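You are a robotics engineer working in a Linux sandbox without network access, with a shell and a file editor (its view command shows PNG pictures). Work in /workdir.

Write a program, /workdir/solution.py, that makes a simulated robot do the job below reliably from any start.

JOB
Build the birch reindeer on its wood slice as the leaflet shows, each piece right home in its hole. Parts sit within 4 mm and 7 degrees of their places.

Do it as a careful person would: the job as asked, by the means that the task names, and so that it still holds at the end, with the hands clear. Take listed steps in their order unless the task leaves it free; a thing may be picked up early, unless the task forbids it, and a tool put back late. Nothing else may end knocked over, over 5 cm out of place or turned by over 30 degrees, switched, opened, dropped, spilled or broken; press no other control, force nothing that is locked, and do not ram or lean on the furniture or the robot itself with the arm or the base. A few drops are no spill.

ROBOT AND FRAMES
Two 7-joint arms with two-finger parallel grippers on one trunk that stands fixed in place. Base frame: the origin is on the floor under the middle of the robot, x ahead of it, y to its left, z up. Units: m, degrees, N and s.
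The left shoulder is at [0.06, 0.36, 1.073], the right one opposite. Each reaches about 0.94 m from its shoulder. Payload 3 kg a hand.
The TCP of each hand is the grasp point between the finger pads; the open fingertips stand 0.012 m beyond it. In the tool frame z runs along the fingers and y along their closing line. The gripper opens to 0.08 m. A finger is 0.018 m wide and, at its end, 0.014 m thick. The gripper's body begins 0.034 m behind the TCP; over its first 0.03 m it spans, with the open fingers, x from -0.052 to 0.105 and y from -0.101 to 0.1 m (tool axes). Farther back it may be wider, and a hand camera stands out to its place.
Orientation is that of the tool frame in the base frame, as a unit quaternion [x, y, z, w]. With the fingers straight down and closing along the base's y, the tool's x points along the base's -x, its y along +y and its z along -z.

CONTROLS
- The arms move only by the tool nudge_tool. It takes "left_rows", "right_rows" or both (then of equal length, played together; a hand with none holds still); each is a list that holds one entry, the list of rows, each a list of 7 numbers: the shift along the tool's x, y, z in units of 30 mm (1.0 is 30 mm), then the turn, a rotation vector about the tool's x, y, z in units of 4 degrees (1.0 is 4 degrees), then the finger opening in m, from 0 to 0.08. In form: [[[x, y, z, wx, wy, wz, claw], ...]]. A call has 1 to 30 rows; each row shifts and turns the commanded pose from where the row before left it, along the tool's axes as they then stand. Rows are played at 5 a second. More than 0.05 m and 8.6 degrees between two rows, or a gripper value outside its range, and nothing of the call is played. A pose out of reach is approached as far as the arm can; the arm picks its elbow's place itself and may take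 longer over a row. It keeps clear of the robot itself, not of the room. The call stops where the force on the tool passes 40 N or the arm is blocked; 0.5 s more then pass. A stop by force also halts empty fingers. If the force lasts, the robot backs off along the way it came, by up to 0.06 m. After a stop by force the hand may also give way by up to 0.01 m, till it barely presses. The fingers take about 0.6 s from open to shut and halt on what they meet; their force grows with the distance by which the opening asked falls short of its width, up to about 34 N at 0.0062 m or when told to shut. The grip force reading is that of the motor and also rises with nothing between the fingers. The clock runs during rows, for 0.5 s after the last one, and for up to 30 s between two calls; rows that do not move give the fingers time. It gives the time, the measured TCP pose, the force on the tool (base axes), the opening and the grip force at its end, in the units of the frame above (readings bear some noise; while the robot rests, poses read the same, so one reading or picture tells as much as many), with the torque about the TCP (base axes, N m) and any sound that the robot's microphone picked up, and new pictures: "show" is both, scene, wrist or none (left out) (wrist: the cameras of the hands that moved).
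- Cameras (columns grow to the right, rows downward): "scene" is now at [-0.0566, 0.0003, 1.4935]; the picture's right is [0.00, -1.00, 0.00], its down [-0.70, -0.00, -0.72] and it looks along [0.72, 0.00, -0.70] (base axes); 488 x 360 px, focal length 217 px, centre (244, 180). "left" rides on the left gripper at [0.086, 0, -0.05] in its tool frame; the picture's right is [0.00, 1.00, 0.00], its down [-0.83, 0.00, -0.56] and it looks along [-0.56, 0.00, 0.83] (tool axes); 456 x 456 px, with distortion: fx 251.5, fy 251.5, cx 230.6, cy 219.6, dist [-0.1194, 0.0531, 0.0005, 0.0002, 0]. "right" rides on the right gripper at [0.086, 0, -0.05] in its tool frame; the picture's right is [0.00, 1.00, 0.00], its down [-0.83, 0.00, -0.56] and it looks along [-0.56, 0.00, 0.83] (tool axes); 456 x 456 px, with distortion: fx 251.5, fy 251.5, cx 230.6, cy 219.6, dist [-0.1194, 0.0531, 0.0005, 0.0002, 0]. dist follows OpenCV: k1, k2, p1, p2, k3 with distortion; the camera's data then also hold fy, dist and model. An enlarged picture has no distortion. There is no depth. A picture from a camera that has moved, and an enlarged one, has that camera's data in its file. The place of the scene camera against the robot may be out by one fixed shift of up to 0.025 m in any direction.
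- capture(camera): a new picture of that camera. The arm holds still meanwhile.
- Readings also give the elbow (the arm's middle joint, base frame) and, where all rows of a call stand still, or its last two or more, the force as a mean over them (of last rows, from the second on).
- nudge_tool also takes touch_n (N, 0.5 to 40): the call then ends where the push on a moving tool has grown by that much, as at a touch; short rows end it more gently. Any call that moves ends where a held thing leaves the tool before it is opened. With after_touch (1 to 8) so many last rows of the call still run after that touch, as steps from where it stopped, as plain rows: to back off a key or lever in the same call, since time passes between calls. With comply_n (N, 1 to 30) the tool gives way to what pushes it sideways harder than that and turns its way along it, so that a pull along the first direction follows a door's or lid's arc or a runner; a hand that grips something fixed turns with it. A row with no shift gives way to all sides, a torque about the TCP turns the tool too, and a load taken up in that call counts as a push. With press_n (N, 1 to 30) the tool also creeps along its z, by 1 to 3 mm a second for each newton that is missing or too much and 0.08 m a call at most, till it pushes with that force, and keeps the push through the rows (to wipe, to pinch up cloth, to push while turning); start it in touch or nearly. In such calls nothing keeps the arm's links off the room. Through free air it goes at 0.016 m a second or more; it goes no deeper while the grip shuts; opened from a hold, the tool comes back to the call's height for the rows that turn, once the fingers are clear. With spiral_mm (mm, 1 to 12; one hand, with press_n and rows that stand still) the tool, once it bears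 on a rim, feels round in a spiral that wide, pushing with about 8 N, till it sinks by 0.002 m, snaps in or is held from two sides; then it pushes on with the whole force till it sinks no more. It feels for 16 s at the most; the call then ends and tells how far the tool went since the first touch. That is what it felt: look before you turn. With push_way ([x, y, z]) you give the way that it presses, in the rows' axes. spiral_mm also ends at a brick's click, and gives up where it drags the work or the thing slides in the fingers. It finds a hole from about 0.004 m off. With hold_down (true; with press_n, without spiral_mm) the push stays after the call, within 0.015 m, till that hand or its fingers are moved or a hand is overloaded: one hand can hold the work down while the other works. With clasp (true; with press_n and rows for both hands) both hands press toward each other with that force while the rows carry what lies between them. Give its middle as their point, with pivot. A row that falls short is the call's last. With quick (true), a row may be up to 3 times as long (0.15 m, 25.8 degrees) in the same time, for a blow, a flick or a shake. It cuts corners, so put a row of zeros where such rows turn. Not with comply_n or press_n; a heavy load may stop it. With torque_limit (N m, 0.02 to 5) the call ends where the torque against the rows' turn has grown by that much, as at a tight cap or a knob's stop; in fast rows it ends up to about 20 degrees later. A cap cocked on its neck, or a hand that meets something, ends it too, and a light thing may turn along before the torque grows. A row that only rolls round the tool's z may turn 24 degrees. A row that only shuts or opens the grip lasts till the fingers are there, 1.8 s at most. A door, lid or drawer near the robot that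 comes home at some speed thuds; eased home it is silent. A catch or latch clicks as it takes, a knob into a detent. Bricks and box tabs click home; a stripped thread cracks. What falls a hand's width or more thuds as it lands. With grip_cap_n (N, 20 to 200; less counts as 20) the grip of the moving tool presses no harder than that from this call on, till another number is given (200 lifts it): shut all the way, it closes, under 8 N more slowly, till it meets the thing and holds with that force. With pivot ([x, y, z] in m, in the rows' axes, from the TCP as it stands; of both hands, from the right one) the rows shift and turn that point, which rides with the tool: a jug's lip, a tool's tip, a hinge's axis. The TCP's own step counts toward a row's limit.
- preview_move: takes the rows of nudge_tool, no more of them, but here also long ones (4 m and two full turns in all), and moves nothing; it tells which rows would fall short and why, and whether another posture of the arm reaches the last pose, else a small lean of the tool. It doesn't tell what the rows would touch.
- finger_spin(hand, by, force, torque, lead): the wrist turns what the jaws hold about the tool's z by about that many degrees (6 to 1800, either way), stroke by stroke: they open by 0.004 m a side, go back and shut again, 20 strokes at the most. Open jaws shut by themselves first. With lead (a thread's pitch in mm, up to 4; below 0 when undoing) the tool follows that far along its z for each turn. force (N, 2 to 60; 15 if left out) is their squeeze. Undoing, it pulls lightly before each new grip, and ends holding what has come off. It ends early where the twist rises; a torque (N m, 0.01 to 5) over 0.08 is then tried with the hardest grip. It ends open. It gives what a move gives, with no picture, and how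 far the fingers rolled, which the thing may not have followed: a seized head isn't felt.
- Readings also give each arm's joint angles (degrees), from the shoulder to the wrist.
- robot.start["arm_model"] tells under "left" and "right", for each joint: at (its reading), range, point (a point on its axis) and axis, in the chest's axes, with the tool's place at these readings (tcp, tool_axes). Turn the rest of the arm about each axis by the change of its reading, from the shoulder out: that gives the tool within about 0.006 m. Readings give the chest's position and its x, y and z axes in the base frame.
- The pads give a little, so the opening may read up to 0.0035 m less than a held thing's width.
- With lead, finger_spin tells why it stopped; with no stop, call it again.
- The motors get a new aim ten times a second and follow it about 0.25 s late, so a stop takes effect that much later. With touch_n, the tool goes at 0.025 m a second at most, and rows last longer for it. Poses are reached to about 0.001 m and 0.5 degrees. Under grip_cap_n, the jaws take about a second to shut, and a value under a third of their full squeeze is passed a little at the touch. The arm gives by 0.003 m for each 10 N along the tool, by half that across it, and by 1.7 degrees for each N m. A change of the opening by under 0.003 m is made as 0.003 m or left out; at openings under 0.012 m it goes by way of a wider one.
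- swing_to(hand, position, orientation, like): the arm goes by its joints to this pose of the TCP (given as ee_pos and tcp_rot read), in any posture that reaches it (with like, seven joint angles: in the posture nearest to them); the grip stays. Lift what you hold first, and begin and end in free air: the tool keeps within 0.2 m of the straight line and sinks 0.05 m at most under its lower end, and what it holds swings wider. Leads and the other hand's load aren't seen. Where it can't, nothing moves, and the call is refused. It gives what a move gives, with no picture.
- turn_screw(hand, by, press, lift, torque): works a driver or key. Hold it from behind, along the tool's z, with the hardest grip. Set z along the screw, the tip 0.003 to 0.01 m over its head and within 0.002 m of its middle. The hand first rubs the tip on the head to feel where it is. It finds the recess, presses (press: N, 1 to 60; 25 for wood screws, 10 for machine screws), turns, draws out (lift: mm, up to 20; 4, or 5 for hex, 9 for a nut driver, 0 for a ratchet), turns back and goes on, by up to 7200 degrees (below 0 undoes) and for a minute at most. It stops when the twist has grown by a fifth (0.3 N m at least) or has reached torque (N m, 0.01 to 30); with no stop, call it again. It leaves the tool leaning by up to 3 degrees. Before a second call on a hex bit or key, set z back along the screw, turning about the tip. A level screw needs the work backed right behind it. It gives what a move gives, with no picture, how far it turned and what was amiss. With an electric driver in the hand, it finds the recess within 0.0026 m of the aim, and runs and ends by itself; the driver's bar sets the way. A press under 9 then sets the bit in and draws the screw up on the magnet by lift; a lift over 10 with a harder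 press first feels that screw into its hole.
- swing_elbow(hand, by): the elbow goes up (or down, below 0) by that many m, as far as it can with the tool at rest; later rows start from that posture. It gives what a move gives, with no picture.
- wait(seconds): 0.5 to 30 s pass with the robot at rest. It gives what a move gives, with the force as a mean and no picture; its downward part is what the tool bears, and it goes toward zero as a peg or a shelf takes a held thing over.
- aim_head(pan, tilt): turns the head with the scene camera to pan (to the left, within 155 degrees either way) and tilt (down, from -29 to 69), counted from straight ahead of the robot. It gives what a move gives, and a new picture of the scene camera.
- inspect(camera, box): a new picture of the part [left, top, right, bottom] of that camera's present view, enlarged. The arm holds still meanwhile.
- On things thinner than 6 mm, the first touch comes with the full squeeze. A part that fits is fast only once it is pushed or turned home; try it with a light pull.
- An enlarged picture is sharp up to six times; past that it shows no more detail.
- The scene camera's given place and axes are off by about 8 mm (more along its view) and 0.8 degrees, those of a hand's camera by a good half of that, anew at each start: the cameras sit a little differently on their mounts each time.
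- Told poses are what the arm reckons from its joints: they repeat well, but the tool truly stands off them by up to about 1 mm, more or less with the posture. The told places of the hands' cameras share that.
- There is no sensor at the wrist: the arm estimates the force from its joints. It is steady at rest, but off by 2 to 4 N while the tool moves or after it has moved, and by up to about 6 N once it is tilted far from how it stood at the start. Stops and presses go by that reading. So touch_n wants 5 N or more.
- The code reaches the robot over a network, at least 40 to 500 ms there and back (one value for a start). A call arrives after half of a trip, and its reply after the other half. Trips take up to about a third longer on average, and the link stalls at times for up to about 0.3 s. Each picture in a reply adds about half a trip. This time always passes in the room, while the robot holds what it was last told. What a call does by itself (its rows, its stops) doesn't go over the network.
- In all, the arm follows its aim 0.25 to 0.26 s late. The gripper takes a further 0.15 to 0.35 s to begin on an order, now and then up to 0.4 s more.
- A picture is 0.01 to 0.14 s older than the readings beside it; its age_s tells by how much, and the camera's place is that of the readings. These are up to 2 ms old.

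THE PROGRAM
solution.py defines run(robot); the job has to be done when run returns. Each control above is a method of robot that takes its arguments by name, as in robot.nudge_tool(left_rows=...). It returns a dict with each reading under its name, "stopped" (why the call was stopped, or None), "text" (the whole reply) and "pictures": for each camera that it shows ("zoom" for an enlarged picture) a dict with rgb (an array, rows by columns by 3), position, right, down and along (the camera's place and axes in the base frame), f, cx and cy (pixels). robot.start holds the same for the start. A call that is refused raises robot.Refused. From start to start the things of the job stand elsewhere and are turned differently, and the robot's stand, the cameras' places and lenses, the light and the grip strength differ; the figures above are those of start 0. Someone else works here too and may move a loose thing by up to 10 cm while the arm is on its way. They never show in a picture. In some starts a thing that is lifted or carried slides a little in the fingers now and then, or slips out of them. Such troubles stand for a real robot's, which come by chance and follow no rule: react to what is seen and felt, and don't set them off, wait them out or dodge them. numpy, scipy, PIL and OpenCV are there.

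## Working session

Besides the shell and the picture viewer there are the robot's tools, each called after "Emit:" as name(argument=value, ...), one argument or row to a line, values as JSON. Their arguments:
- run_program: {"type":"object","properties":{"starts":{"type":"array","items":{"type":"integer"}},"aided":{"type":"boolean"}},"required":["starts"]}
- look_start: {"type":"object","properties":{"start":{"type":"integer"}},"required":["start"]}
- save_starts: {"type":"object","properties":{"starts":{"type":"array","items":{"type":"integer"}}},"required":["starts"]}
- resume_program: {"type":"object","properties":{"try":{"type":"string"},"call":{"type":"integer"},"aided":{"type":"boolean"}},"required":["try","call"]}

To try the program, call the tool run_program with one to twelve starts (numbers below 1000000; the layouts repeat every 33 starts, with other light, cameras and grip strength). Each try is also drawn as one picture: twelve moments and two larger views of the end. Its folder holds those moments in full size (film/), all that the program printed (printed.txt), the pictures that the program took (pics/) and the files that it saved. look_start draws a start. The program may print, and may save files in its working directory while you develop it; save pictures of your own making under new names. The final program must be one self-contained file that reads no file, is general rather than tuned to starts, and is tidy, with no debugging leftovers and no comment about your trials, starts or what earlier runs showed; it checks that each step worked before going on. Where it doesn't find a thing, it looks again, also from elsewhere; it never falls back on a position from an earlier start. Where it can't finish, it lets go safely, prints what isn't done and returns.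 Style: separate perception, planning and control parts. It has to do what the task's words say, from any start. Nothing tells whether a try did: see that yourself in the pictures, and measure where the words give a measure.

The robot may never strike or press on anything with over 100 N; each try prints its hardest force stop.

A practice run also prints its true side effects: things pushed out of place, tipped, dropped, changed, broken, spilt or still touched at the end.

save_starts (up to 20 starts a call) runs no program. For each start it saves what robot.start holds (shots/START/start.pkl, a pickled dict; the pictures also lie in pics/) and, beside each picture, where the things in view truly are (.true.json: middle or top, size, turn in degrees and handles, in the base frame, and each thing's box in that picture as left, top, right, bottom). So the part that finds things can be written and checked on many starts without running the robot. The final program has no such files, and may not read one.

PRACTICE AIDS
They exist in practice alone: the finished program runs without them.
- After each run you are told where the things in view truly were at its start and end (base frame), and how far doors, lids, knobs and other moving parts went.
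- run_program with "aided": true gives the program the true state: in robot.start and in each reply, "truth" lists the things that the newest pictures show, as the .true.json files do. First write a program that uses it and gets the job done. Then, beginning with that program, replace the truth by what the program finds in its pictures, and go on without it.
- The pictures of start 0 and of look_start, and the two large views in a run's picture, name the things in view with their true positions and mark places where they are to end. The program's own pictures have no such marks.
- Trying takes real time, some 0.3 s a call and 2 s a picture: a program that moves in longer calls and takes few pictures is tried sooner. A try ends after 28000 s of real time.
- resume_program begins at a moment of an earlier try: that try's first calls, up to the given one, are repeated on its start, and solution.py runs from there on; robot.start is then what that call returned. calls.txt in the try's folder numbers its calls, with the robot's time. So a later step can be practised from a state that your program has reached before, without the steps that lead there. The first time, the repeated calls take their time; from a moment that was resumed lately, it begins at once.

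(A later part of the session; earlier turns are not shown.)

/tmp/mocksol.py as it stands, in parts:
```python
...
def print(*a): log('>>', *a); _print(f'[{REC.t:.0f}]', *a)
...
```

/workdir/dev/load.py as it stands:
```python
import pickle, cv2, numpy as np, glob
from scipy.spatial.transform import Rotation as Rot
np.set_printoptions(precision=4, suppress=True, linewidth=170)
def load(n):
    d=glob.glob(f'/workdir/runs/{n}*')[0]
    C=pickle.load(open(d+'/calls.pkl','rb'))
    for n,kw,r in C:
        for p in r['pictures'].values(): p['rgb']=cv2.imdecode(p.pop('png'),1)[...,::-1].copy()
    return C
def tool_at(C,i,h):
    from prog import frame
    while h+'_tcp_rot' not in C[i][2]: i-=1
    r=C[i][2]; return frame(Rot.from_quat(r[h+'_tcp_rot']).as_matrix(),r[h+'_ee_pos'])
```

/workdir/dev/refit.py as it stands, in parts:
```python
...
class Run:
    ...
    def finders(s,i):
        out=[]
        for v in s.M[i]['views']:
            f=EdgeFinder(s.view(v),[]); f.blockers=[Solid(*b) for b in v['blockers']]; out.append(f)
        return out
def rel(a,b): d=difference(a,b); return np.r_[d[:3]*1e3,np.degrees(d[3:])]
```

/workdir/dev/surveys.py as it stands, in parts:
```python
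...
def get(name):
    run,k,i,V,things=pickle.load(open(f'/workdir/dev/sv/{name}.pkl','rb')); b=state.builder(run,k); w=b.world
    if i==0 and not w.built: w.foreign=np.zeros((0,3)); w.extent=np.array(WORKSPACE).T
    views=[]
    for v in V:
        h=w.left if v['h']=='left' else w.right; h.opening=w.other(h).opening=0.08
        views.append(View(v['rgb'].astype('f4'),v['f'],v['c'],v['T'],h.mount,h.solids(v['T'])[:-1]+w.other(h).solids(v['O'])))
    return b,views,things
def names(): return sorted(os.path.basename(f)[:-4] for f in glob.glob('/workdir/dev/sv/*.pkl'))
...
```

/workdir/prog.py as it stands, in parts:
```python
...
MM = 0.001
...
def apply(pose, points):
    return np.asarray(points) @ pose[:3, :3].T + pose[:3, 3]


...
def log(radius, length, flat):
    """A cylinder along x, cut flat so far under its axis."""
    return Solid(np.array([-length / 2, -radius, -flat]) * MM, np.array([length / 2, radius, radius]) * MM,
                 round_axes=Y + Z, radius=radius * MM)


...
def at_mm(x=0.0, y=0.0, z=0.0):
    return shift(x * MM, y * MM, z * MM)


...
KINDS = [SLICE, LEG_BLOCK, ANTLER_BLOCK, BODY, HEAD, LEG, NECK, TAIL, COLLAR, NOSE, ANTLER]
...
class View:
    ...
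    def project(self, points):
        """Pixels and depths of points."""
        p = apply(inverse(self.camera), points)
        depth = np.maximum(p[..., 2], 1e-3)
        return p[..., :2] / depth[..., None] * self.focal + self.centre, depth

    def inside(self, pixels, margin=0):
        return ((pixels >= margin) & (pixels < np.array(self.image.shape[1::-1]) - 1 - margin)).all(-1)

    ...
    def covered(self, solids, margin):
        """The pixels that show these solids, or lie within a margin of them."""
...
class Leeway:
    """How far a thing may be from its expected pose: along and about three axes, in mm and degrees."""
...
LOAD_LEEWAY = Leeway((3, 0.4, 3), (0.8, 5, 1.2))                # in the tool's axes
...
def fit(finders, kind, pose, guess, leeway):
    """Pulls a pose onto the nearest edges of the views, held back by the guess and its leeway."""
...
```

View /tmp/w.png

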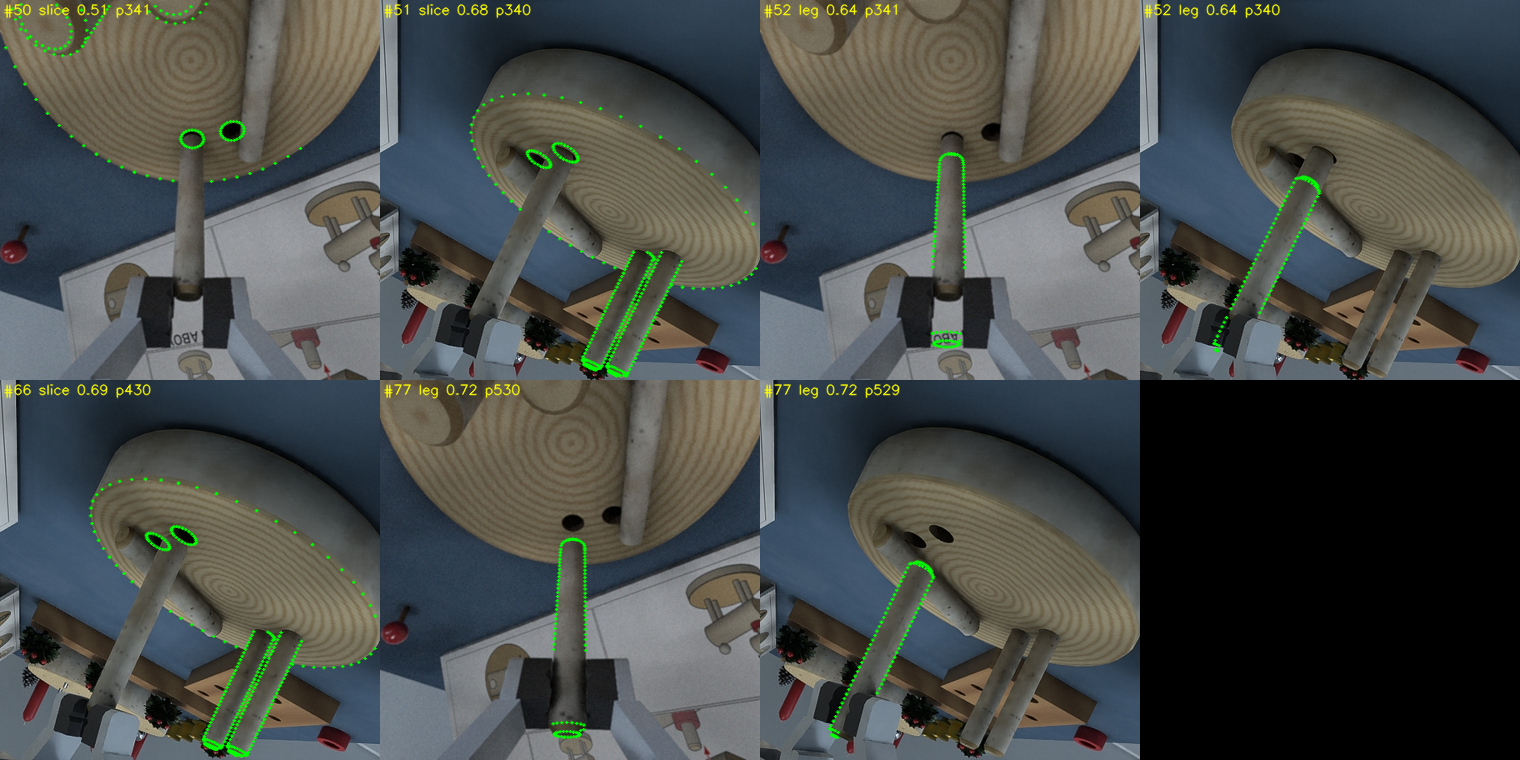

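```bash
cd /workdir && export OMP_NUM_THREADS=1 && for f in runs/0[23]*/log.txt; do grep -q PRACTICE $f || grep -H -B1 "no longer in the" $f | grep -E "!!|Setback" | sed -e 's/runs\///; s/\/log.txt//' | cut -c1-110; done; python dev/surveys.py 035_start149 035_start144 035_start143 >/dev/null; ls dev/sv | grep 035; cat > /tmp/fa.py <<'E'
import sys; sys.path.insert(0,'/workdir/dev')
from surveys import *
rows=[]
for name in sys.argv[1:]:
  b,views,things=get(name); w=b.world; P=w.slice.position; a,c=[],[]
  for v in sorted(views,key=lambda v:np.linalg.norm(v.project(P)[0]-228))[:5]:
    px,d=v.project(P); u,t=px.astype(int); r=90
    logs=np.log(cv2.GaussianBlur(v.image,(0,0),0.7)+4); warm=logs[...,0]-logs[...,2]; warm-=np.median(warm[warm<np.percentile(warm,5)+0.2])
    M=np.float32([[1.5,0,(r-u)*1.5],[0,1.5,(r-t)*1.5]])
    a.append(cv2.warpAffine(v.image,M,(3*r,3*r))[...,::-1].astype('u1'))
    c.append(cv2.applyColorMap((cv2.warpAffine(warm,M,(3*r,3*r))*255).clip(0,255).astype('u1'),cv2.COLORMAP_JET))
  rows+=[np.hstack(a),np.hstack(c)]
cv2.imwrite('/tmp/w.png',np.vstack(rows))
E
python /tmp/fa.py 035_start149_1 028_start82_1
```

```text
028_start82-1015.1    !! 660 ['heard: thud, thud', 'stopped in row 10 (left hand): the held thing left the too
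028_start82:1015.1 >> Setback: the nose is no longer in the left hand.
031_start115- 402.2    !! 241 ['heard: thud', 'stopped (left hand): the held thing left the tool; the commande
031_start115: 402.2 >> Setback: the leg is no longer in the left hand.
035_start144- 279.0    !! 154 ['stopped in row 6 (left hand): the held thing left the tool; the commanded pose
035_start144: 279.0 >> Setback: the leg is no longer in the left hand.
035_start149- 370.0    !! 209 ['stopped in row 3 (left hand): the held thing left the tool; the commanded pose
035_start149: 370.0 >> Setback: the leg is no longer in the left hand.
035_start149- 475.4    !! 270 ['stopped in row 6 (left hand): the held thing left the tool; the commanded pose
035_start149: 475.4 >> Setback: the leg is no longer in the left hand.
035_start143_0.pkl
035_start143_1.pkl
035_start144_0.pkl
035_start144_1.pkl
035_start149_0.pkl
035_start149_1.pkl
035_start149_2.pkl
035_start149_4.pkl
```

View /tmp/w.png

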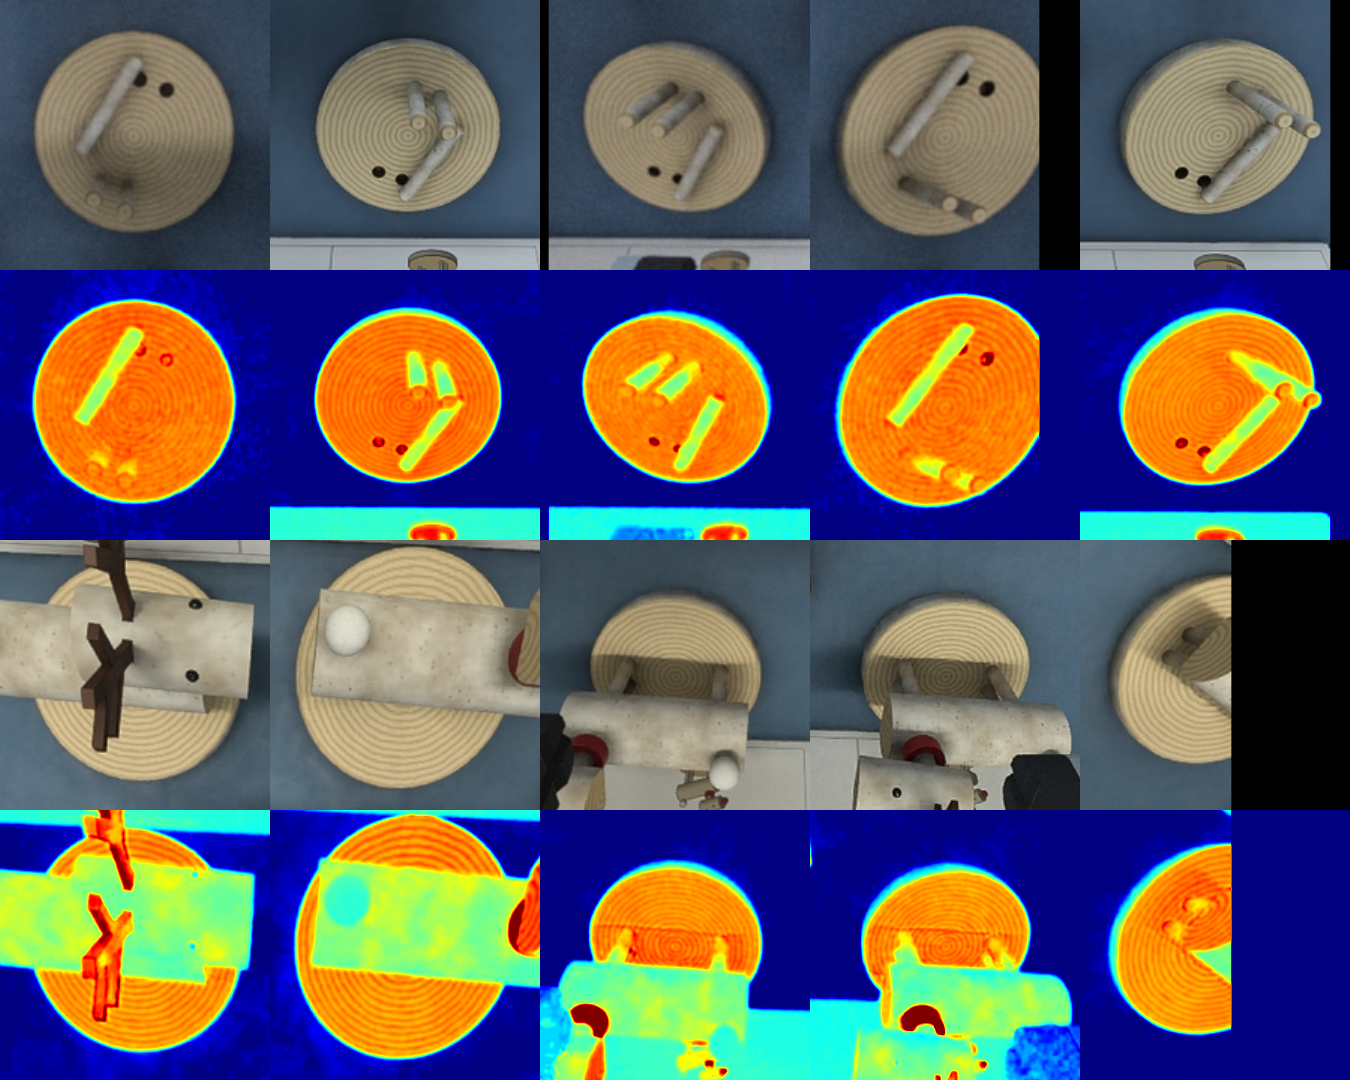

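```bash
cd /workdir && export OMP_NUM_THREADS=1 && cat dev/refit.py | head -24; cat > /tmp/t.py <<'E'
import sys; sys.path.insert(0,'/workdir/dev')
from surveys import *
for name in [n for n in names() if n.endswith('_0')]:
  b,views,things=get(name); w=b.world; out=[]
  sl=[p for n,p in things if n=='slice'][0]; bd=[p for n,p in things if n=='body'][0]
  for pose,pts in ((sl,np.array([(x,y,0) for x in range(-50,51,10) for y in range(-50,51,10)])*MM),(bd,np.array([(x,y,24) for x in range(-40,31,5) for y in (-9,0,9)])*MM)):
    r=[]
    for v in views:
      px,d=v.project(apply(pose,pts))
      if v.inside(px).all() and not v.covered(v.hand_solids,12)[tuple(px.astype(int).T[::-1])].any():
        logs=np.log(cv2.GaussianBlur(v.image,(0,0),0.7)+4); warm=logs[...,0]-logs[...,2]; warm-=np.median(warm[warm<np.percentile(warm,5)+0.2])
        r.append(np.median(warm[tuple(px.astype(int).T[::-1])]))
    out.append(f'{min(r,default=0):.2f}-{max(r,default=0):.2f}')
  print(name[4:],*out,end=' | ')
E
python /tmp/t.py
```

```text
import sys,glob; sys.path.insert(0,'dev'); sys.path.insert(0,'.')
from load import *
from prog import *
np.set_printoptions(precision=2,suppress=True,linewidth=200)
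class Run:
    def __init__(s,run):
        s.C=load(run); s.M,s.W=pickle.load(open(glob.glob(f'runs/{run}*')[0]+'/meas.pkl','rb'))
    def view(s,v,hands=True):
        n,kw,r=s.C[v['pic']]; p=r['pictures']['zoom']; sol=[]
        for h in ('left','right'):
            i=v['pic']
            while h+'_width' not in s.C[i][2]: i-=1
            sol+=[b.at(tool_at(s.C,i,h)) for b in finger_solids(s.C[i][2][h+'_width'])+PALM]
        return View(p['rgb'].astype('f4'),p['f'],np.array([p['cx'],p['cy']])-.5,v['tool'],v['mount'],sol if hands else [])
    def views(s,i): return [s.view(v) for v in s.M[i]['views']]
    def finders(s,i):
        out=[]
        for v in s.M[i]['views']:
            f=EdgeFinder(s.view(v),[]); f.blockers=[Solid(*b) for b in v['blockers']]; out.append(f)
        return out
def rel(a,b): d=difference(a,b); return np.r_[d[:3]*1e3,np.degrees(d[3:])]
start53_0 0.71-0.75 0.50-0.51 | start65_0 0.73-0.75 0.51-0.54 | start82_0 0.72-0.73 0.51-0.52 | start90_0 0.72-0.75 0.51-0.54 | start94_0 0.69-0.71 0.48-0.52 | start95_0 0.72-0.72 0.52-0.53 | start70_0 0.69-0.72 0.51-0.54 | start75_0 0.70-0.73 0.49-0.52 | start79_0 0.71-0.75 0.50-0.54 | start82_0 0.72-0.73 0.51-0.52 | start93_0 0.55-0.64 0.46-0.49 | start82_0 0.55-0.69 0.50-0.54 | start101_0 0.71-0.77 0.50-0.53 | start102_0 0.72-0.74 0.51-0.55 | start105_0 0.71-0.73 0.50-0.52 | start106_0 0.68-0.71 0.49-0.53 | start107_0 0.73-0.75 0.50-0.54 | start115_0 0.71-0.73 0.52-0.54 | start143_0 0.74-0.76 0.51-0.52 | start144_0 0.66-0.73 0.51-0.52 | start149_0 0.73-0.77 0.52-0.53 | 
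```

```bash
cd /workdir && export OMP_NUM_THREADS=1 && cat > /tmp/t.py <<'E'
import sys; sys.path.insert(0,'/workdir/dev')
from refit import *
K={k.name:k for k in KINDS}
for run in sys.argv[1:]:
    R=Run(run); out=[]
    for i,m in enumerate(R.M):
        if m['lw']=='LOAD' and m['name'] in('leg','neck'):
            F=R.finders(i); k=K[m['name']]; lw=Leeway(LOAD_LEEWAY.shifts,LOAD_LEEWAY.turns,m['axes'])
            base=fit(F,k,m['pose'],m['pose'],lw)
            alt=[(fit(F,k,p,p,lw)) for d in range(-24,25,3) for p in [m['pose']@at_mm(z=d)]]
            alt=[a for a in alt if abs(rel(m['pose'],a.pose)[2])>1.5]; a=max(alt,key=lambda s:s.evidence)
            out.append(f"{m['name'][0]}{len(F)} {a.evidence-base.evidence:+.0f}@{rel(m['pose'],a.pose)[2]:.0f}")
    print(run,' | '.join(out))
E
(python /tmp/t.py 035_start149 035_start142 035_start143 035_start144 035_start146 035_start147 035_start150 > /tmp/a.txt & python /tmp/t.py 031_start101 031_start102 031_start105 031_start106 031_start107 031_start115 028_start70 028_start75 028_start79 >/tmp/b.txt; wait); cat /tmp/a.txt /tmp/b.txt
```

```text
035_start149 l2 +28@-18 | l2 +17@-5 | l2 -17@-3 | l2 +42@-15 | l2 +43@-12 | l2 +34@-12 | l2 +28@-12 | l2 +26@-12 | l2 +35@-12 | l2 +27@-12 | l2 -15@-3
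035_start142 l2 -10@-23 | l2 -17@-10 | l2 -15@-4 | l2 -15@-3 | n2 -33@-4
035_start143 l2 -20@-21 | l2 -30@-17 | l2 -27@-3 | l2 -18@-3 | n2 -33@2
035_start144 l2 -5@-21 | l2 -10@-17 | l2 -13@-21 | l2 -26@-22 | l2 -23@-3 | n2 -32@-3
035_start146 l2 -21@-3 | l2 -9@3 | l2 -8@-18 | l2 +6@-3 | n2 -32@-2
035_start147 l2 -8@-18 | l2 -20@-3 | l2 -17@-2 | l2 -19@-3 | n2 -28@-3
035_start150 l2 -11@-18 | l2 -16@-17 | l2 -23@-22 | l2 -19@-2 | n2 -14@-9
031_start101 l2 -19@3 | l2 -21@3 | l2 -12@-3 | l2 -11@-3 | l2 -16@-11 | l2 -17@-11 | l2 +0@-3 | l2 -13@-3 | n2 -28@-4 | n2 -28@-3
031_start102 l2 -8@-9 | l2 -16@-18 | l2 -13@-9 | l2 -15@-9 | l2 -17@-3 | l2 -23@-3 | l2 -21@-6 | l2 -21@-3 | l2 -14@-2 | l2 -14@2 | n2 -24@-3 | n2 -24@-3
031_start105 l2 -21@-18 | l2 -19@-18 | l2 -11@-2 | l2 -9@-2 | l2 -8@-7 | l2 -9@-7 | l2 -23@-13 | l2 -19@3 | n2 -28@-3 | n2 -27@-3
031_start106 n1 -7@2 | l2 -24@-12 | l2 -26@-12 | l2 -11@-2 | l2 -10@-6 | l2 -20@-2 | l2 -20@-9 | l2 -13@-9 | l2 -18@-9 | n2 -34@2 | n2 -33@2
031_start107 l2 -10@-2 | l2 -17@-2 | l2 -10@-3 | l2 -13@-6 | l2 -22@-6 | l2 -25@-6 | l2 -26@-23 | l2 -17@-5 | l2 +24@-12 | l2 +21@-9 | l2 -9@-10 | l2 -9@-10 | l2 -6@-6 | l2 -6@-4 | n2 -36@-2 | n2 -36@-2
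031_start115 l2 -18@-4 | l2 -24@-4 | l2 -4@-4 | l2 -8@-4 | l2 -12@-18 | l2 -22@-22 | l2 -26@3 | l2 -26@3 | n2 -38@-3 | n2 -37@2
028_start70 l2 -11@-21 | l2 -16@-3 | l2 -9@-7 | l2 -9@-2 | n2 -20@-3
028_start75 l2 -19@-23 | l2 -23@-24 | l2 +10@2 | l2 -5@-2 | n2 -31@-3
028_start79 l2 -14@-2 | l2 -16@-18 | l2 -11@-9 | l2 -2@-9 | n2 -25@-2
```

```bash
cd /workdir && export OMP_NUM_THREADS=1 && cat > /tmp/t.py <<'E'
import sys; sys.path.insert(0,'/workdir/dev')
from load import *
for run in sys.argv[1:]:
    C=load(run); print(run); n=0
    for i,(name,kw,r) in enumerate(C):
        if name!='nudge_tool' or i<3: continue
        h='left' if 'left_rows' in kw else 'right'; rows=np.array(kw[h+'_rows'][0])
        p=C[i-1]
        if p[0]=='nudge_tool' and h+'_rows' in p[1] and len(p[1][h+'_rows'][0])==1 and p[1][h+'_rows'][0][0][6]==0 and rows[0,6]==0 and 9e-3<p[2][h+'_width']<13e-3:
            a,b=p[2],r; nx=C[i+1][2]
            print('  ',i,h[0],'t',round(a['t']-C[i-2][2]['t'],2),'w',a[h+'_width'],b[h+'_width'],nx[h+'_width'],'grip',a[h+'_grip_force'],b[h+'_grip_force'],'F',a[h+'_ft_force'],b[h+'_ft_force'],'d',((np.array(b[h+'_ee_pos'])-a[h+'_ee_pos'])*1e3).round(1))
E
python /tmp/t.py 035_start149 035_start144 031_start107 031_start115 035_start142; for r in 035_start144 031_start107 031_start115 028_start82; do grep -E "(LOAD|ROLLED)" runs/$r/log.txt | grep -v leg | awk '{print $4,$8,$11,$12,$13,$14}' | cut -d']' -f1 | tr '\n' '|' | cut -c1-1100; echo; done
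```

```text
035_start149
   108 l t 1.1 w 0.0118 0.011 0.011 grip 22.4 22.1 F [0.4, -0.3, -0.2] [-2.4, 1.0, -2.8] d [ 0.2  0.1 30.5]
body 0.93 [-0.4 0.2 0.3|neck 0.75 [-0.3 -0. 0.4|tail 0.79 [ 0.2 0.2 -0.9|tail 0.80 [ 0.4 -0. -0.2|tail 0.75 [ 0. 0.1 -0.|tail 0.83 [ 0.1 0.1 -0.1|tail 0.87 [-0.2 -0. 0.1|collar 0.72 [-0.4 -0.1 -0.1|head 0.85 [-2.2 0.1 4.3|antler 0.65 [-1.1 0.3 0.7|antler 0.74 [-0.6 0. 1.1|antler 0.63 [-0.7 -0.1 0. |antler 0.66 [ 1.2 0.1 -0.2|antler 0.70 [-0.3 0. -0. |antler 0.68 [1.2 0. 1.3|nose 0.44 [-0.2 -0.6 1.5|nose 0.70 [ 0.4 0.1 -0.1|nose 0.75 [-0.2 -0. 0.2|nose 0.63 [-0.3 0.1 0.3|nose 0.66 [-0.3 -0.1 0.4|nose 0.69 [ 0.3 -0.1 -0.3|

body 0.58 [-1.5 -0.3 0.2|body 0.63 [ 0.2 -0.1 -0.|body 0.62 [-0.3 0.2 0.3|body 0.67 [ 0. -0. -0.|body 0.60 [ 1.9 -1. -0.3|body 0.76 [-0. 0. 0.|neck 0.78 [ 0.9 -0.1 -0.9|neck 0.76 [-0. 0. -0.|tail 0.75 [ 0.9 -0.7 -2.5|tail 0.82 [ 0. -0. 0.|tail 0.82 [ 0.2 -0. -0.|tail 0.86 [-0.2 -0. 0.1|collar 0.63 [1. 0. 0.|collar 0.69 [-0. -0. -0.|head 0.73 [ 0. -0.6 0.2|head 0.85 [ 0. -0. -0.|antler 0.77 [ 1.3 -0.9 0.2|antler 0.78 [-0. -0. -0.|antler 0.75 [-0.4 -0. 0.2|antler 0.66 [ 0.1 0. -0.1|antler 0.76 [ 2.1 -0.9 -1.7|antler 0.76 [-0. 0. 0.|antler 0.67 [ 0.4 -0. 0.|antler 0.78 [ 0.1 -0.1 -0.|nose 0.66 [ 0. -0.8 0.4|nose 0.65 [ 0.1 -0. -0.|nose 0.62 [-0. 0. 0.1|nose 0.68 [ 0. 0.1 -0.|

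body 0.97 [ 0. 0.6 -0.2|body 0.71 [0.3 0.5 0.3|body 0.90 [ 0. -0. -0.|neck 0.79 [-0.6 0.7 0.9|neck 0.78 [-0. -0. -0.|tail 0.76 [-0.5 0.5 0. |tail 0.78 [ 0. 0. -0.|tail 0.78 [ 0.3 0. -0.1|tail 0.76 [-0.2 0. 0.2|collar 0.68 [ 0.1 0.5 -0.3|collar 0.71 [-0. 0. 0.|head 0.89 [-0.2 0.6 -0.2|head 0.90 [-0. 0. 0.|antler 0.64 [-0.5 0.7 -0.2|antler 0.65 [-0. 0. -0.1|antler 0.67 [-0.3 -0.1 -0.5|antler 0.63 [ 0. -0. -0.1|antler 0.58 [ 0.6 0.1 -1.1|antler 0.67 [1.1 0.2 0.5|

body 0.95 [-0.2 0.1 0.1|body 0.78 [ 0.2 0.2 -0.1|neck 0.76 [ 0.2 -0.1 0.3|tail 0.79 [-0.1 -0.1 0.1|tail 0.92 [ 0. -0.1 -0.|collar 0.72 [-0.2 -0.2 -0.2|head 0.86 [-0.7 -0.2 0.3|antler 0.71 [-0.2 -0.1 -0.5|antler 0.63 [-0. -0. 0.2|antler 0.84 [ 0.6 -0.1 0.2|antler 0.77 [-0.7 -0.2 0. |antler 0.73 [-0.8 -0.1 -0.6|nose 0.17 [ 0. 0.3 -0.4|
Traceback (most recent call last):
  File "/tmp/t.py", line 11, in <module>
    print('  ',i,h[0],'t',round(a['t']-C[i-2][2]['t'],2),'w',a[h+'_width'],b[h+'_width'],nx[h+'_width'],'grip',a[h+'_grip_force'],b[h+'_grip_force'],'F',a[h+'_ft_force'],b[h+'_ft_force'],'d',((np.array(b[h+'_ee_pos'])-a[h+'_ee_pos'])*1e3).round(1))
                                       ~~~~~~~~~^^^^^
KeyError: 't'
```

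```bash
cd /workdir && export OMP_NUM_THREADS=1 && sed -i "s/,'t',round(a\['t'\]-C\[i-2\]\[2\]\['t'\],2)//; s/nx=C\[i+1\]\[2\]/nx=next(c[2] for c in C[i+1:] if h+'_width' in c[2])/" /tmp/t.py && python /tmp/t.py 035_start149 035_start144 031_start107 031_start115 035_start142 035_start147
```

```text
035_start149
   108 l w 0.0118 0.011 0.011 grip 22.4 22.1 F [0.4, -0.3, -0.2] [-2.4, 1.0, -2.8] d [ 0.2  0.1 30.5]
   119 l w 0.0106 0.0106 0.0106 grip 22.1 22.1 F [-1.2, 0.6, -1.5] [-0.8, 0.6, -0.4] d [ 0.   0.1 -7.3]
   121 l w 0.0106 0.0106 0.0106 grip 22.2 22.0 F [-0.3, -0.1, -0.8] [-0.1, 0.4, -0.7] d [-0.4  0.1 -2.3]
   122 l w 0.0106 0.0106 0.0106 grip 22.0 22.3 F [-0.1, 0.4, -0.7] [-0.6, -0.1, 6.5] d [ 0.7 -0.9 -2.5]
   139 l w 0.0106 0.0106 0.0106 grip 22.5 21.5 F [0.4, -0.1, -1.5] [-0.2, 0.4, -1.5] d [-0.3  0.  -3.5]
   140 l w 0.0106 0.0106 0.0106 grip 21.5 21.7 F [-0.2, 0.4, -1.5] [-1.2, -0.4, -2.2] d [ 0.2  0.  -1.6]
   141 l w 0.0106 0.0106 0.0106 grip 21.7 21.7 F [-1.2, -0.4, -2.2] [-0.9, -0.1, 0.2] d [ 0.2 -0.2 -3.6]
   142 l w 0.0106 0.0106 0.0106 grip 21.7 22.0 F [-0.9, -0.1, 0.2] [-0.8, -0.4, -0.2] d [-0.8  0.  -6.7]
   167 l w 0.0122 0.0122 0.0122 grip 21.9 21.8 F [-0.3, 0.7, -1.1] [-1.7, 2.1, -1.2] d [ 0.  -0.1 29.6]
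   180 l w 0.0122 0.0122 0.0122 grip 21.4 22.4 F [-1.3, 0.7, -0.2] [0.0, 1.2, -0.2] d [ 0.2 -0.2 -2.1]
   181 l w 0.0122 0.0122 0.0122 grip 22.4 22.0 F [0.0, 1.2, -0.2] [-0.3, 0.5, -0.9] d [-0.2  0.4 -6. ]
   205 l w 0.0118 0.0118 0.0118 grip 22.7 21.6 F [-0.5, 0.8, -1.0] [-0.2, 0.2, -2.7] d [-0.5  0.8 29.9]
   270 l w 0.0122 0.0 0.0802 grip 21.8 16.3 F [-1.2, -1.0, -1.1] [-0.5, -0.5, -2.4] d [-0.4  0.8 29.4]
   332 l w 0.0118 0.0106 0.0106 grip 21.9 21.7 F [0.7, 0.9, -0.1] [-0.9, -0.5, -2.1] d [-0.3  0.1 29.8]
   343 l w 0.0106 0.0106 0.0106 grip 22.7 22.5 F [0.2, -0.5, -2.0] [-0.8, 0.7, -0.6] d [-0.1 -0.2 -8.8]
   345 l w 0.0106 0.0106 0.0106 grip 22.1 22.1 F [-1.1, 1.0, -0.8] [-1.2, 0.8, 0.5] d [ 0.5  0.2 -2.2]
   346 l w 0.0106 0.0106 0.0106 grip 22.1 22.0 F [-1.2, 0.8, 0.5] [-1.2, 1.1, 8.2] d [ 0.9 -1.3  0.1]
   361 l w 0.0106 0.0106 0.0106 grip 21.6 21.7 F [-1.8, -0.4, -0.5] [-0.1, -0.2, -0.6] d [-0.2  0.  -7.6]
   363 l w 0.0106 0.0106 0.0106 grip 21.9 21.5 F [1.0, -0.9, -0.3] [0.3, -0.1, 1.0] d [-0.1  1.  -2.4]
   364 l w 0.0106 0.0106 0.0106 grip 21.5 22.0 F [0.3, -0.1, 1.0] [-0.7, 0.7, 5.2] d [ 1.1 -0.5 -3. ]
   379 l w 0.0106 0.0106 0.0106 grip 22.0 22.0 F [0.0, 0.5, -0.9] [-1.7, 1.0, -0.2] d [ -0.1   0.  -10.4]
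   381 l w 0.0106 0.0106 0.0106 grip 21.8 22.2 F [-1.9, 0.0, -0.9] [-0.6, 1.0, -0.4] d [ 0.  0. -2.]
   382 l w 0.0106 0.0106 0.0106 grip 22.2 21.9 F [-0.6, 1.0, -0.4] [-1.2, 0.6, 4.7] d [ 0.2  0.  -2.5]
   397 l w 0.0106 0.0106 0.0106 grip 22.0 21.8 F [-0.5, 0.4, -0.1] [-0.6, 0.1, -0.5] d [-0.1 -0.1 -9.9]
   399 l w 0.0106 0.0106 0.0106 grip 22.0 22.1 F [-1.5, 1.3, -0.6] [-1.0, 0.6, -0.9] d [ 0.1 -0.1 -2.5]
   400 l w 0.0106 0.0106 0.0106 grip 22.1 21.6 F [-1.0, 0.6, -0.9] [-1.1, 0.4, 5.0] d [ 0.6 -0.5 -2.5]
   415 l w 0.0106 0.0106 0.0106 grip 22.0 22.1 F [-0.5, 0.8, -1.2] [0.4, 0.5, -1.2] d [-0.3 -0.1 -9.7]
   417 l w 0.0106 0.0106 0.0106 grip 22.0 22.1 F [-0.1, 0.6, -1.1] [-0.9, 0.4, -1.6] d [-0.6 -0.1 -3. ]
   418 l w 0.0106 0.0106 0.0106 grip 22.1 22.2 F [-0.9, 0.4, -1.6] [0.1, 0.1, 4.6] d [ 0.9  0.  -2.4]
   433 l w 0.0106 0.0106 0.0106 grip 22.3 22.0 F [0.0, -0.8, -1.6] [0.2, 0.2, -0.5] d [ 0.1  0.1 -9.9]
   435 l w 0.0106 0.0106 0.0106 grip 21.9 22.1 F [-0.2, 0.0, -0.1] [-1.8, 1.0, -0.6] d [ 1.2 -0.4 -1.7]
   436 l w 0.0106 0.0106 0.0106 grip 22.1 22.0 F [-1.8, 1.0, -0.6] [-1.1, 1.1, 5.0] d [ 0.2 -0.2 -2.7]
   456 l w 0.0106 0.0106 0.0106 grip 21.7 22.8 F [0.6, 1.2, -0.9] [-0.8, -1.0, 0.4] d [-0.7  0.1 -2.2]
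   457 l w 0.0106 0.0106 0.0247 grip 22.8 22.0 F [-0.8, -1.0, 0.4] [0.5, 0.3, -1.5] d [ 0.7 -0.8 -7.3]
   521 l w 0.0122 0.0122 0.0122 grip 21.6 21.5 F [-0.4, 0.3, 0.4] [-0.4, 0.3, -1.9] d [ 0.2 -0.1 29.7]
   532 l w 0.0122 0.0122 0.0122 grip 21.9 22.1 F [-0.5, -0.4, 0.1] [-0.7, -0.9, -1.2] d [-0.8  1.  -9.8]
   534 l w 0.0122 0.0122 0.0122 grip 22.3 22.0 F [-0.7, 0.8, -0.8] [-1.1, 0.0, -0.8] d [ 0.1  1.1 -2.4]
   535 l w 0.0122 0.0122 0.0122 grip 22.0 22.1 F [-1.1, 0.0, -0.8] [-0.3, 0.0, 0.5] d [ 0.3 -1.  -6.6]
035_start144
   113 l w 0.0118 0.0118 0.0118 grip 44.2 44.1 F [1.5, 1.3, -1.1] [0.2, 0.5, 0.1] d [ 0.3  0.3 29.8]
   126 l w 0.0118 0.0118 0.0118 grip 43.4 43.9 F [0.0, 1.4, 1.3] [-0.7, 0.4, 0.7] d [ 0.3 -0.3 -9.2]
   128 l w 0.0118 0.0118 0.0118 grip 44.0 44.4 F [-1.0, 0.9, -0.1] [-0.6, 1.2, 0.6] d [ 0.1 -0.3 -1.1]
   129 l w 0.0118 0.0118 0.0118 grip 44.4 44.4 F [-0.6, 1.2, 0.6] [-0.2, 0.2, 1.0] d [-0.2  0.1 -6.3]
   154 l w 0.0118 0.0 0.0795 grip 44.3 34.4 F [0.1, 1.4, -0.1] [-1.3, -0.1, -3.5] d [-0.2  0.  29.9]
   216 l w 0.0115 0.0115 0.0115 grip 43.5 43.4 F [2.1, 0.0, 0.7] [0.4, -1.0, -0.8] d [-0.1 -0.2 29.8]
   228 l w 0.0115 0.0115 0.0115 grip 44.2 44.5 F [0.1, -1.3, -0.2] [-0.9, 0.9, 0.1] d [ 0.  -1.2 -1.9]
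   229 l w 0.0115 0.0115 0.0115 grip 44.5 44.0 F [-0.9, 0.9, 0.1] [-2.2, 3.7, 5.5] d [ 0.4  0.3 -3.9]
   246 l w 0.0115 0.0115 0.0115 grip 43.9 44.1 F [0.2, 0.5, 0.2] [0.2, 0.3, -0.1] d [ 0.   1.1 -2.3]
   247 l w 0.0115 0.0115 0.0115 grip 44.1 44.0 F [0.2, 0.3, -0.1] [0.2, -1.0, 0.4] d [-0.2 -0.3 -7.1]
   271 l w 0.0118 0.0118 0.0118 grip 43.7 43.9 F [0.4, 0.8, 1.4] [0.8, 1.3, -1.9] d [-0.3 -0.2 29.8]
   282 l w 0.0118 0.0118 0.0118 grip 43.8 44.3 F [-0.6, -0.7, -0.7] [-0.3, 0.0, 2.3] d [  1.1   0.1 -10.9]
   284 l w 0.0118 0.0118 0.0118 grip 44.1 44.1 F [-0.2, 0.7, 0.3] [0.2, -0.6, 0.6] d [-0.1  1.1 -1.8]
   285 l w 0.0118 0.0118 0.0118 grip 44.1 43.8 F [0.2, -0.6, 0.6] [0.8, -1.2, 1.5] d [ 0.1 -0.2 -7.1]
   308 l w 0.0118 0.0118 0.0118 grip 44.1 43.9 F [-0.2, 1.3, 0.1] [-0.5, 1.0, -2.2] d [ 0.1  0.  30.4]
   320 l w 0.0118 0.0118 0.0118 grip 43.9 43.8 F [-0.9, -0.9, 0.2] [0.6, -0.5, -0.1] d [-0.2 -0.1 -2.3]
   321 l w 0.0118 0.0118 0.0118 grip 43.8 44.1 F [0.6, -0.5, -0.1] [0.1, 0.2, 2.2] d [ 0.1  0.2 -6.3]
031_start107
   112 l w 0.0119 0.0119 0.0119 grip 39.9 40.0 F [0.9, -1.0, -0.9] [1.6, -0.2, -1.2] d [-0.2 -0.3 29.9]
   123 l w 0.0119 0.0119 0.0119 grip 39.9 40.3 F [-0.5, 0.5, -0.1] [0.9, 1.5, -0.5] d [ 0.2  0.  -9.4]
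   125 l w 0.0119 0.0119 0.0119 grip 39.9 40.1 F [0.7, 1.1, -1.4] [0.8, 0.8, -0.6] d [ 1.2  1.1 -1.8]
   126 l w 0.0119 0.0119 0.0119 grip 40.1 40.5 F [0.8, 0.8, -0.6] [-0.5, -0.1, -0.3] d [-0.3 -0.6 -7.7]
   150 l w 0.0119 0.0119 0.0119 grip 39.5 40.1 F [0.6, 0.1, 0.1] [1.1, -0.1, -1.0] d [ 0.1  0.5 30.2]
   161 l w 0.0119 0.0119 0.0119 grip 39.9 40.5 F [-0.6, 0.6, -0.3] [-0.2, -0.3, -0.3] d [ 0.4  0.  -9.7]
   163 l w 0.0119 0.0119 0.0119 grip 40.0 40.1 F [-0.3, 0.0, -0.8] [0.3, -0.4, -0.2] d [-1.2 -1.  -3. ]
   164 l w 0.0119 0.0119 0.0119 grip 40.1 39.7 F [0.3, -0.4, -0.2] [0.7, 0.0, 0.5] d [ 0.7  0.7 -6.6]
   189 l w 0.0119 0.0119 0.0119 grip 40.3 40.4 F [-0.3, 0.7, -0.9] [0.6, -0.6, -0.9] d [ 0.4 -0.1 30.4]
   200 l w 0.0119 0.0119 0.0119 grip 40.0 40.2 F [-0.6, 0.5, -0.5] [0.5, 1.1, 0.6] d [ -0.1   0.3 -11.3]
   202 l w 0.0119 0.0119 0.0119 grip 40.3 39.8 F [0.1, 0.7, 0.1] [-0.6, 1.5, 0.5] d [ 0.4  0.  -1.7]
   203 l w 0.0119 0.0119 0.0119 grip 39.8 40.0 F [-0.6, 1.5, 0.5] [-0.9, 2.1, 4.5] d [-0.1 -0.5 -3.4]
   217 l w 0.0117 0.0117 0.0117 grip 40.2 40.0 F [-0.7, -0.3, -0.2] [-0.6, 0.8, 0.5] d [-0.1  0.  -9.6]
   219 l w 0.0117 0.0117 0.0117 grip 40.0 39.9 F [-0.6, -0.7, -0.8] [0.3, -0.9, -0.8] d [-1.  -0.3 -2.4]
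   220 l w 0.0117 0.0117 0.0117 grip 39.9 39.5 F [0.3, -0.9, -0.8] [-0.4, 0.6, 0.0] d [ 0.1  0.2 -6.6]
   243 l w 0.0119 0.0106 0.0106 grip 40.1 39.9 F [0.0, 0.2, -0.2] [-0.4, -0.2, -1.8] d [ 0.1 -0.3 29.6]
   254 l w 0.0103 0.0103 0.0103 grip 39.6 40.3 F [-0.5, 0.1, -1.2] [-0.5, 0.7, 0.0] d [ 0.2 -0.1 -3.2]
   255 l w 0.0103 0.0103 0.0103 grip 40.3 40.0 F [-0.5, 0.7, 0.0] [-0.3, 0.5, -0.1] d [-0.2  0.1 -3.3]
   256 l w 0.0103 0.0103 0.0103 grip 40.0 39.8 F [-0.3, 0.5, -0.1] [-0.6, 0.9, -0.4] d [ 0.   0.1 -2.3]
   257 l w 0.0103 0.0103 0.0103 grip 39.8 40.5 F [-0.6, 0.9, -0.4] [-0.2, 0.5, 2.8] d [-0.1 -0.3 -5.6]
   283 l w 0.0103 0.0103 0.0103 grip 39.7 40.0 F [-0.5, -0.4, -1.4] [0.2, 1.1, 0.0] d [ 0.4 -0.1 -9.8]
   285 l w 0.0103 0.0103 0.0103 grip 39.7 39.8 F [-0.5, 0.6, 0.5] [-0.9, 0.6, 0.1] d [-0.2 -1.3 -2. ]
   286 l w 0.0103 0.0103 0.0103 grip 39.8 40.0 F [-0.9, 0.6, 0.1] [-0.3, -0.3, -0.2] d [-1.   0.1 -7.2]
031_start115
   163 l w 0.012 0.012 0.012 grip 40.7 40.3 F [0.6, -0.9, 0.5] [-0.4, 0.1, -1.1] d [-0.5  0.  30. ]
   176 l w 0.012 0.012 0.012 grip 41.0 40.9 F [1.5, -1.2, 0.4] [1.3, -1.1, 1.2] d [ 0.   0.1 -1.4]
   177 l w 0.012 0.012 0.012 grip 40.9 40.4 F [1.3, -1.1, 1.2] [0.0, -1.9, -0.6] d [ 0.2  0.3 -6.8]
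   201 l w 0.012 0.012 0.012 grip 40.9 41.2 F [1.2, -0.8, 1.5] [1.8, -0.3, -0.5] d [-0.8 -0.1 29.8]
   212 l w 0.012 0.012 0.012 grip 40.8 41.0 F [-0.1, -0.6, 0.6] [0.9, -1.8, 0.6] d [ 0.1  0.1 -8.5]
   214 l w 0.012 0.012 0.012 grip 41.4 40.9 F [1.0, -0.4, -0.2] [-0.4, -0.8, -0.5] d [ 0.4 -1.  -2.5]
   215 l w 0.012 0.012 0.012 grip 40.9 41.4 F [-0.4, -0.8, -0.5] [0.1, -1.1, 0.3] d [ 0.  -0.4 -6. ]
   239 l w 0.0116 0.0116 0.0116 grip 41.5 41.0 F [0.6, -0.8, 1.2] [1.2, -1.7, -0.8] d [ 0.4 -0.4 29.7]
   302 l w 0.0116 0.0116 0.0116 grip 40.3 41.5 F [0.7, -1.5, 1.5] [0.3, -0.7, -0.3] d [ 0.3  0.  29.7]
   312 l w 0.0116 0.0116 0.0116 grip 40.6 40.8 F [0.5, -0.7, -0.8] [0.3, -1.0, 0.5] d [-0.4 -1.  -9.2]
   314 l w 0.0116 0.0116 0.0116 grip 40.9 41.0 F [0.5, 0.1, 1.0] [1.8, -2.1, 1.6] d [-0.2  0.  -2.3]
   315 l w 0.0116 0.0116 0.0116 grip 41.0 40.7 F [1.8, -2.1, 1.6] [1.5, -0.7, 1.1] d [-0.6  0.  -5.8]
   338 l w 0.0103 0.0103 0.0103 grip 41.3 41.2 F [-0.2, -1.2, 0.9] [-0.7, -1.0, -0.6] d [-0.2  0.2 29.3]
   349 l w 0.0103 0.0103 0.0103 grip 40.5 40.9 F [1.0, -1.0, -0.4] [0.2, -0.8, -0.1] d [ -0.1   0.  -10.3]
   351 l w 0.0103 0.0103 0.0103 grip 41.0 41.4 F [-0.3, -0.2, -0.4] [0.9, -0.1, 0.8] d [-1.1 -0.4 -2. ]
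   352 l w 0.0103 0.0103 0.0103 grip 41.4 40.6 F [0.9, -0.1, 0.8] [1.0, -0.3, 1.0] d [ 0.3  0.1 -5.9]
035_start142
   116 l w 0.0116 0.0116 0.0116 grip 26.9 27.0 F [0.8, -0.1, -0.7] [0.3, -0.1, -1.4] d [-0.1 -0.4 29.7]
   127 l w 0.0116 0.0116 0.0116 grip 27.3 27.1 F [0.5, -1.7, -0.9] [0.6, -0.8, -1.4] d [ -0.3   0.  -10.2]
   129 l w 0.0116 0.0116 0.0116 grip 27.4 26.9 F [-0.1, -0.3, -1.3] [-0.2, -1.4, -0.5] d [ 0.1 -0.2 -1.8]
   130 l w 0.0116 0.0116 0.0116 grip 26.9 27.1 F [-0.2, -1.4, -0.5] [0.1, -1.3, -1.0] d [ 0.2 -0.1 -6.7]
   157 l w 0.0116 0.0116 0.0116 grip 27.3 26.6 F [0.2, -0.6, 0.3] [-0.2, -0.1, -0.7] d [-0.1  0.  29.7]
   169 l w 0.0116 0.0116 0.0116 grip 26.9 26.9 F [1.0, -1.6, -0.9] [1.4, -1.3, -1.1] d [ 0.9 -1.7 -2.3]
   170 l w 0.0116 0.0116 0.0116 grip 26.9 27.1 F [1.4, -1.3, -1.1] [0.5, -0.8, 0.0] d [-0.3  0.  -7.1]
   194 l w 0.0116 0.0116 0.0116 grip 27.0 26.9 F [0.2, -1.1, -1.0] [0.2, 0.3, -0.8] d [-0.3  0.1 29.9]
   204 l w 0.0116 0.0116 0.0116 grip 27.1 27.2 F [-0.8, 0.1, -0.6] [0.7, -1.5, -1.5] d [ -0.4   0.9 -10.7]
   206 l w 0.0116 0.0116 0.0116 grip 26.9 27.6 F [-0.5, -1.1, -1.6] [0.8, -1.6, -1.2] d [-1.3 -0.4 -3.6]
   207 l w 0.0116 0.0116 0.0116 grip 27.6 27.4 F [0.8, -1.6, -1.2] [0.5, -0.6, 0.0] d [ 0.3  0.6 -6.3]
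   231 l w 0.0121 0.0121 0.0121 grip 26.8 27.0 F [-0.2, -1.5, -0.5] [0.2, -0.8, -1.8] d [ 0.5  0.1 30.6]
   247 l w 0.0121 0.0121 0.0121 grip 26.8 27.0 F [0.5, 0.0, -1.1] [0.7, -0.7, -0.6] d [ 0.6 -0.4 -1.1]
   248 l w 0.0121 0.0121 0.0121 grip 27.0 26.4 F [0.7, -0.7, -0.6] [0.9, -1.2, 0.0] d [-0.2  0.  -6.8]
035_start147
   109 l w 0.0119 0.0116 0.0116 grip 38.5 37.7 F [0.1, -1.1, -1.1] [1.2, -1.5, -1.3] d [-0.1 -0.5 30. ]
   121 l w 0.0116 0.0116 0.0116 grip 38.0 37.8 F [-0.3, -2.2, -1.8] [1.4, -2.5, -0.1] d [-0.4 -0.3 -9.5]
   123 l w 0.0116 0.0116 0.0116 grip 38.0 37.9 F [0.5, -1.3, -1.4] [3.2, -1.2, -0.3] d [-0.3  0.3 -2.6]
   124 l w 0.0116 0.0116 0.0116 grip 37.9 38.1 F [3.2, -1.2, -0.3] [-0.1, -0.3, 0.2] d [ 0.   0.4 -6.1]
   151 l w 0.0116 0.0116 0.0116 grip 38.1 38.3 F [0.6, -1.2, -1.1] [0.0, -0.3, -0.6] d [ 0.  -0.2 30.2]
   164 l w 0.0116 0.0116 0.0116 grip 38.0 38.2 F [-1.3, -2.0, -0.6] [-2.0, -1.2, -2.4] d [-0.4  1.  -2. ]
   165 l w 0.0116 0.0116 0.0116 grip 38.2 37.9 F [-2.0, -1.2, -2.4] [1.4, -0.6, 0.6] d [ 0.  -0.2 -6.6]
   191 l w 0.0119 0.0119 0.0119 grip 37.7 38.0 F [-0.4, -1.1, -0.4] [-0.3, -0.4, -0.8] d [-0.5  0.1 29.3]
   202 l w 0.0119 0.0119 0.0119 grip 37.3 37.8 F [1.9, -1.4, -1.0] [1.9, -0.5, -1.1] d [ -0.2  -0.1 -12.6]
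   204 l w 0.0119 0.0119 0.0119 grip 37.7 38.1 F [-0.6, -0.7, -0.7] [-1.0, -0.7, -0.6] d [ 1.5 -1.2 -0.7]
   205 l w 0.0119 0.0119 0.0119 grip 38.1 38.1 F [-1.0, -0.7, -0.6] [1.6, -1.1, -1.4] d [-0.4  0.4 -7.9]
   229 l w 0.0116 0.0116 0.0116 grip 38.2 37.6 F [0.7, 0.8, -1.2] [-2.2, -2.9, -0.4] d [ 0.   0.3 29.2]
   243 l w 0.0116 0.0116 0.0116 grip 38.3 37.4 F [-1.2, 0.4, -0.9] [-0.8, -1.2, -1.3] d [-1.2 -0.2 -2. ]
   244 l w 0.0116 0.0116 0.0116 grip 37.4 37.8 F [-0.8, -1.2, -1.3] [-0.3, -2.2, -0.4] d [ 0.2  0.2 -6.3]
```

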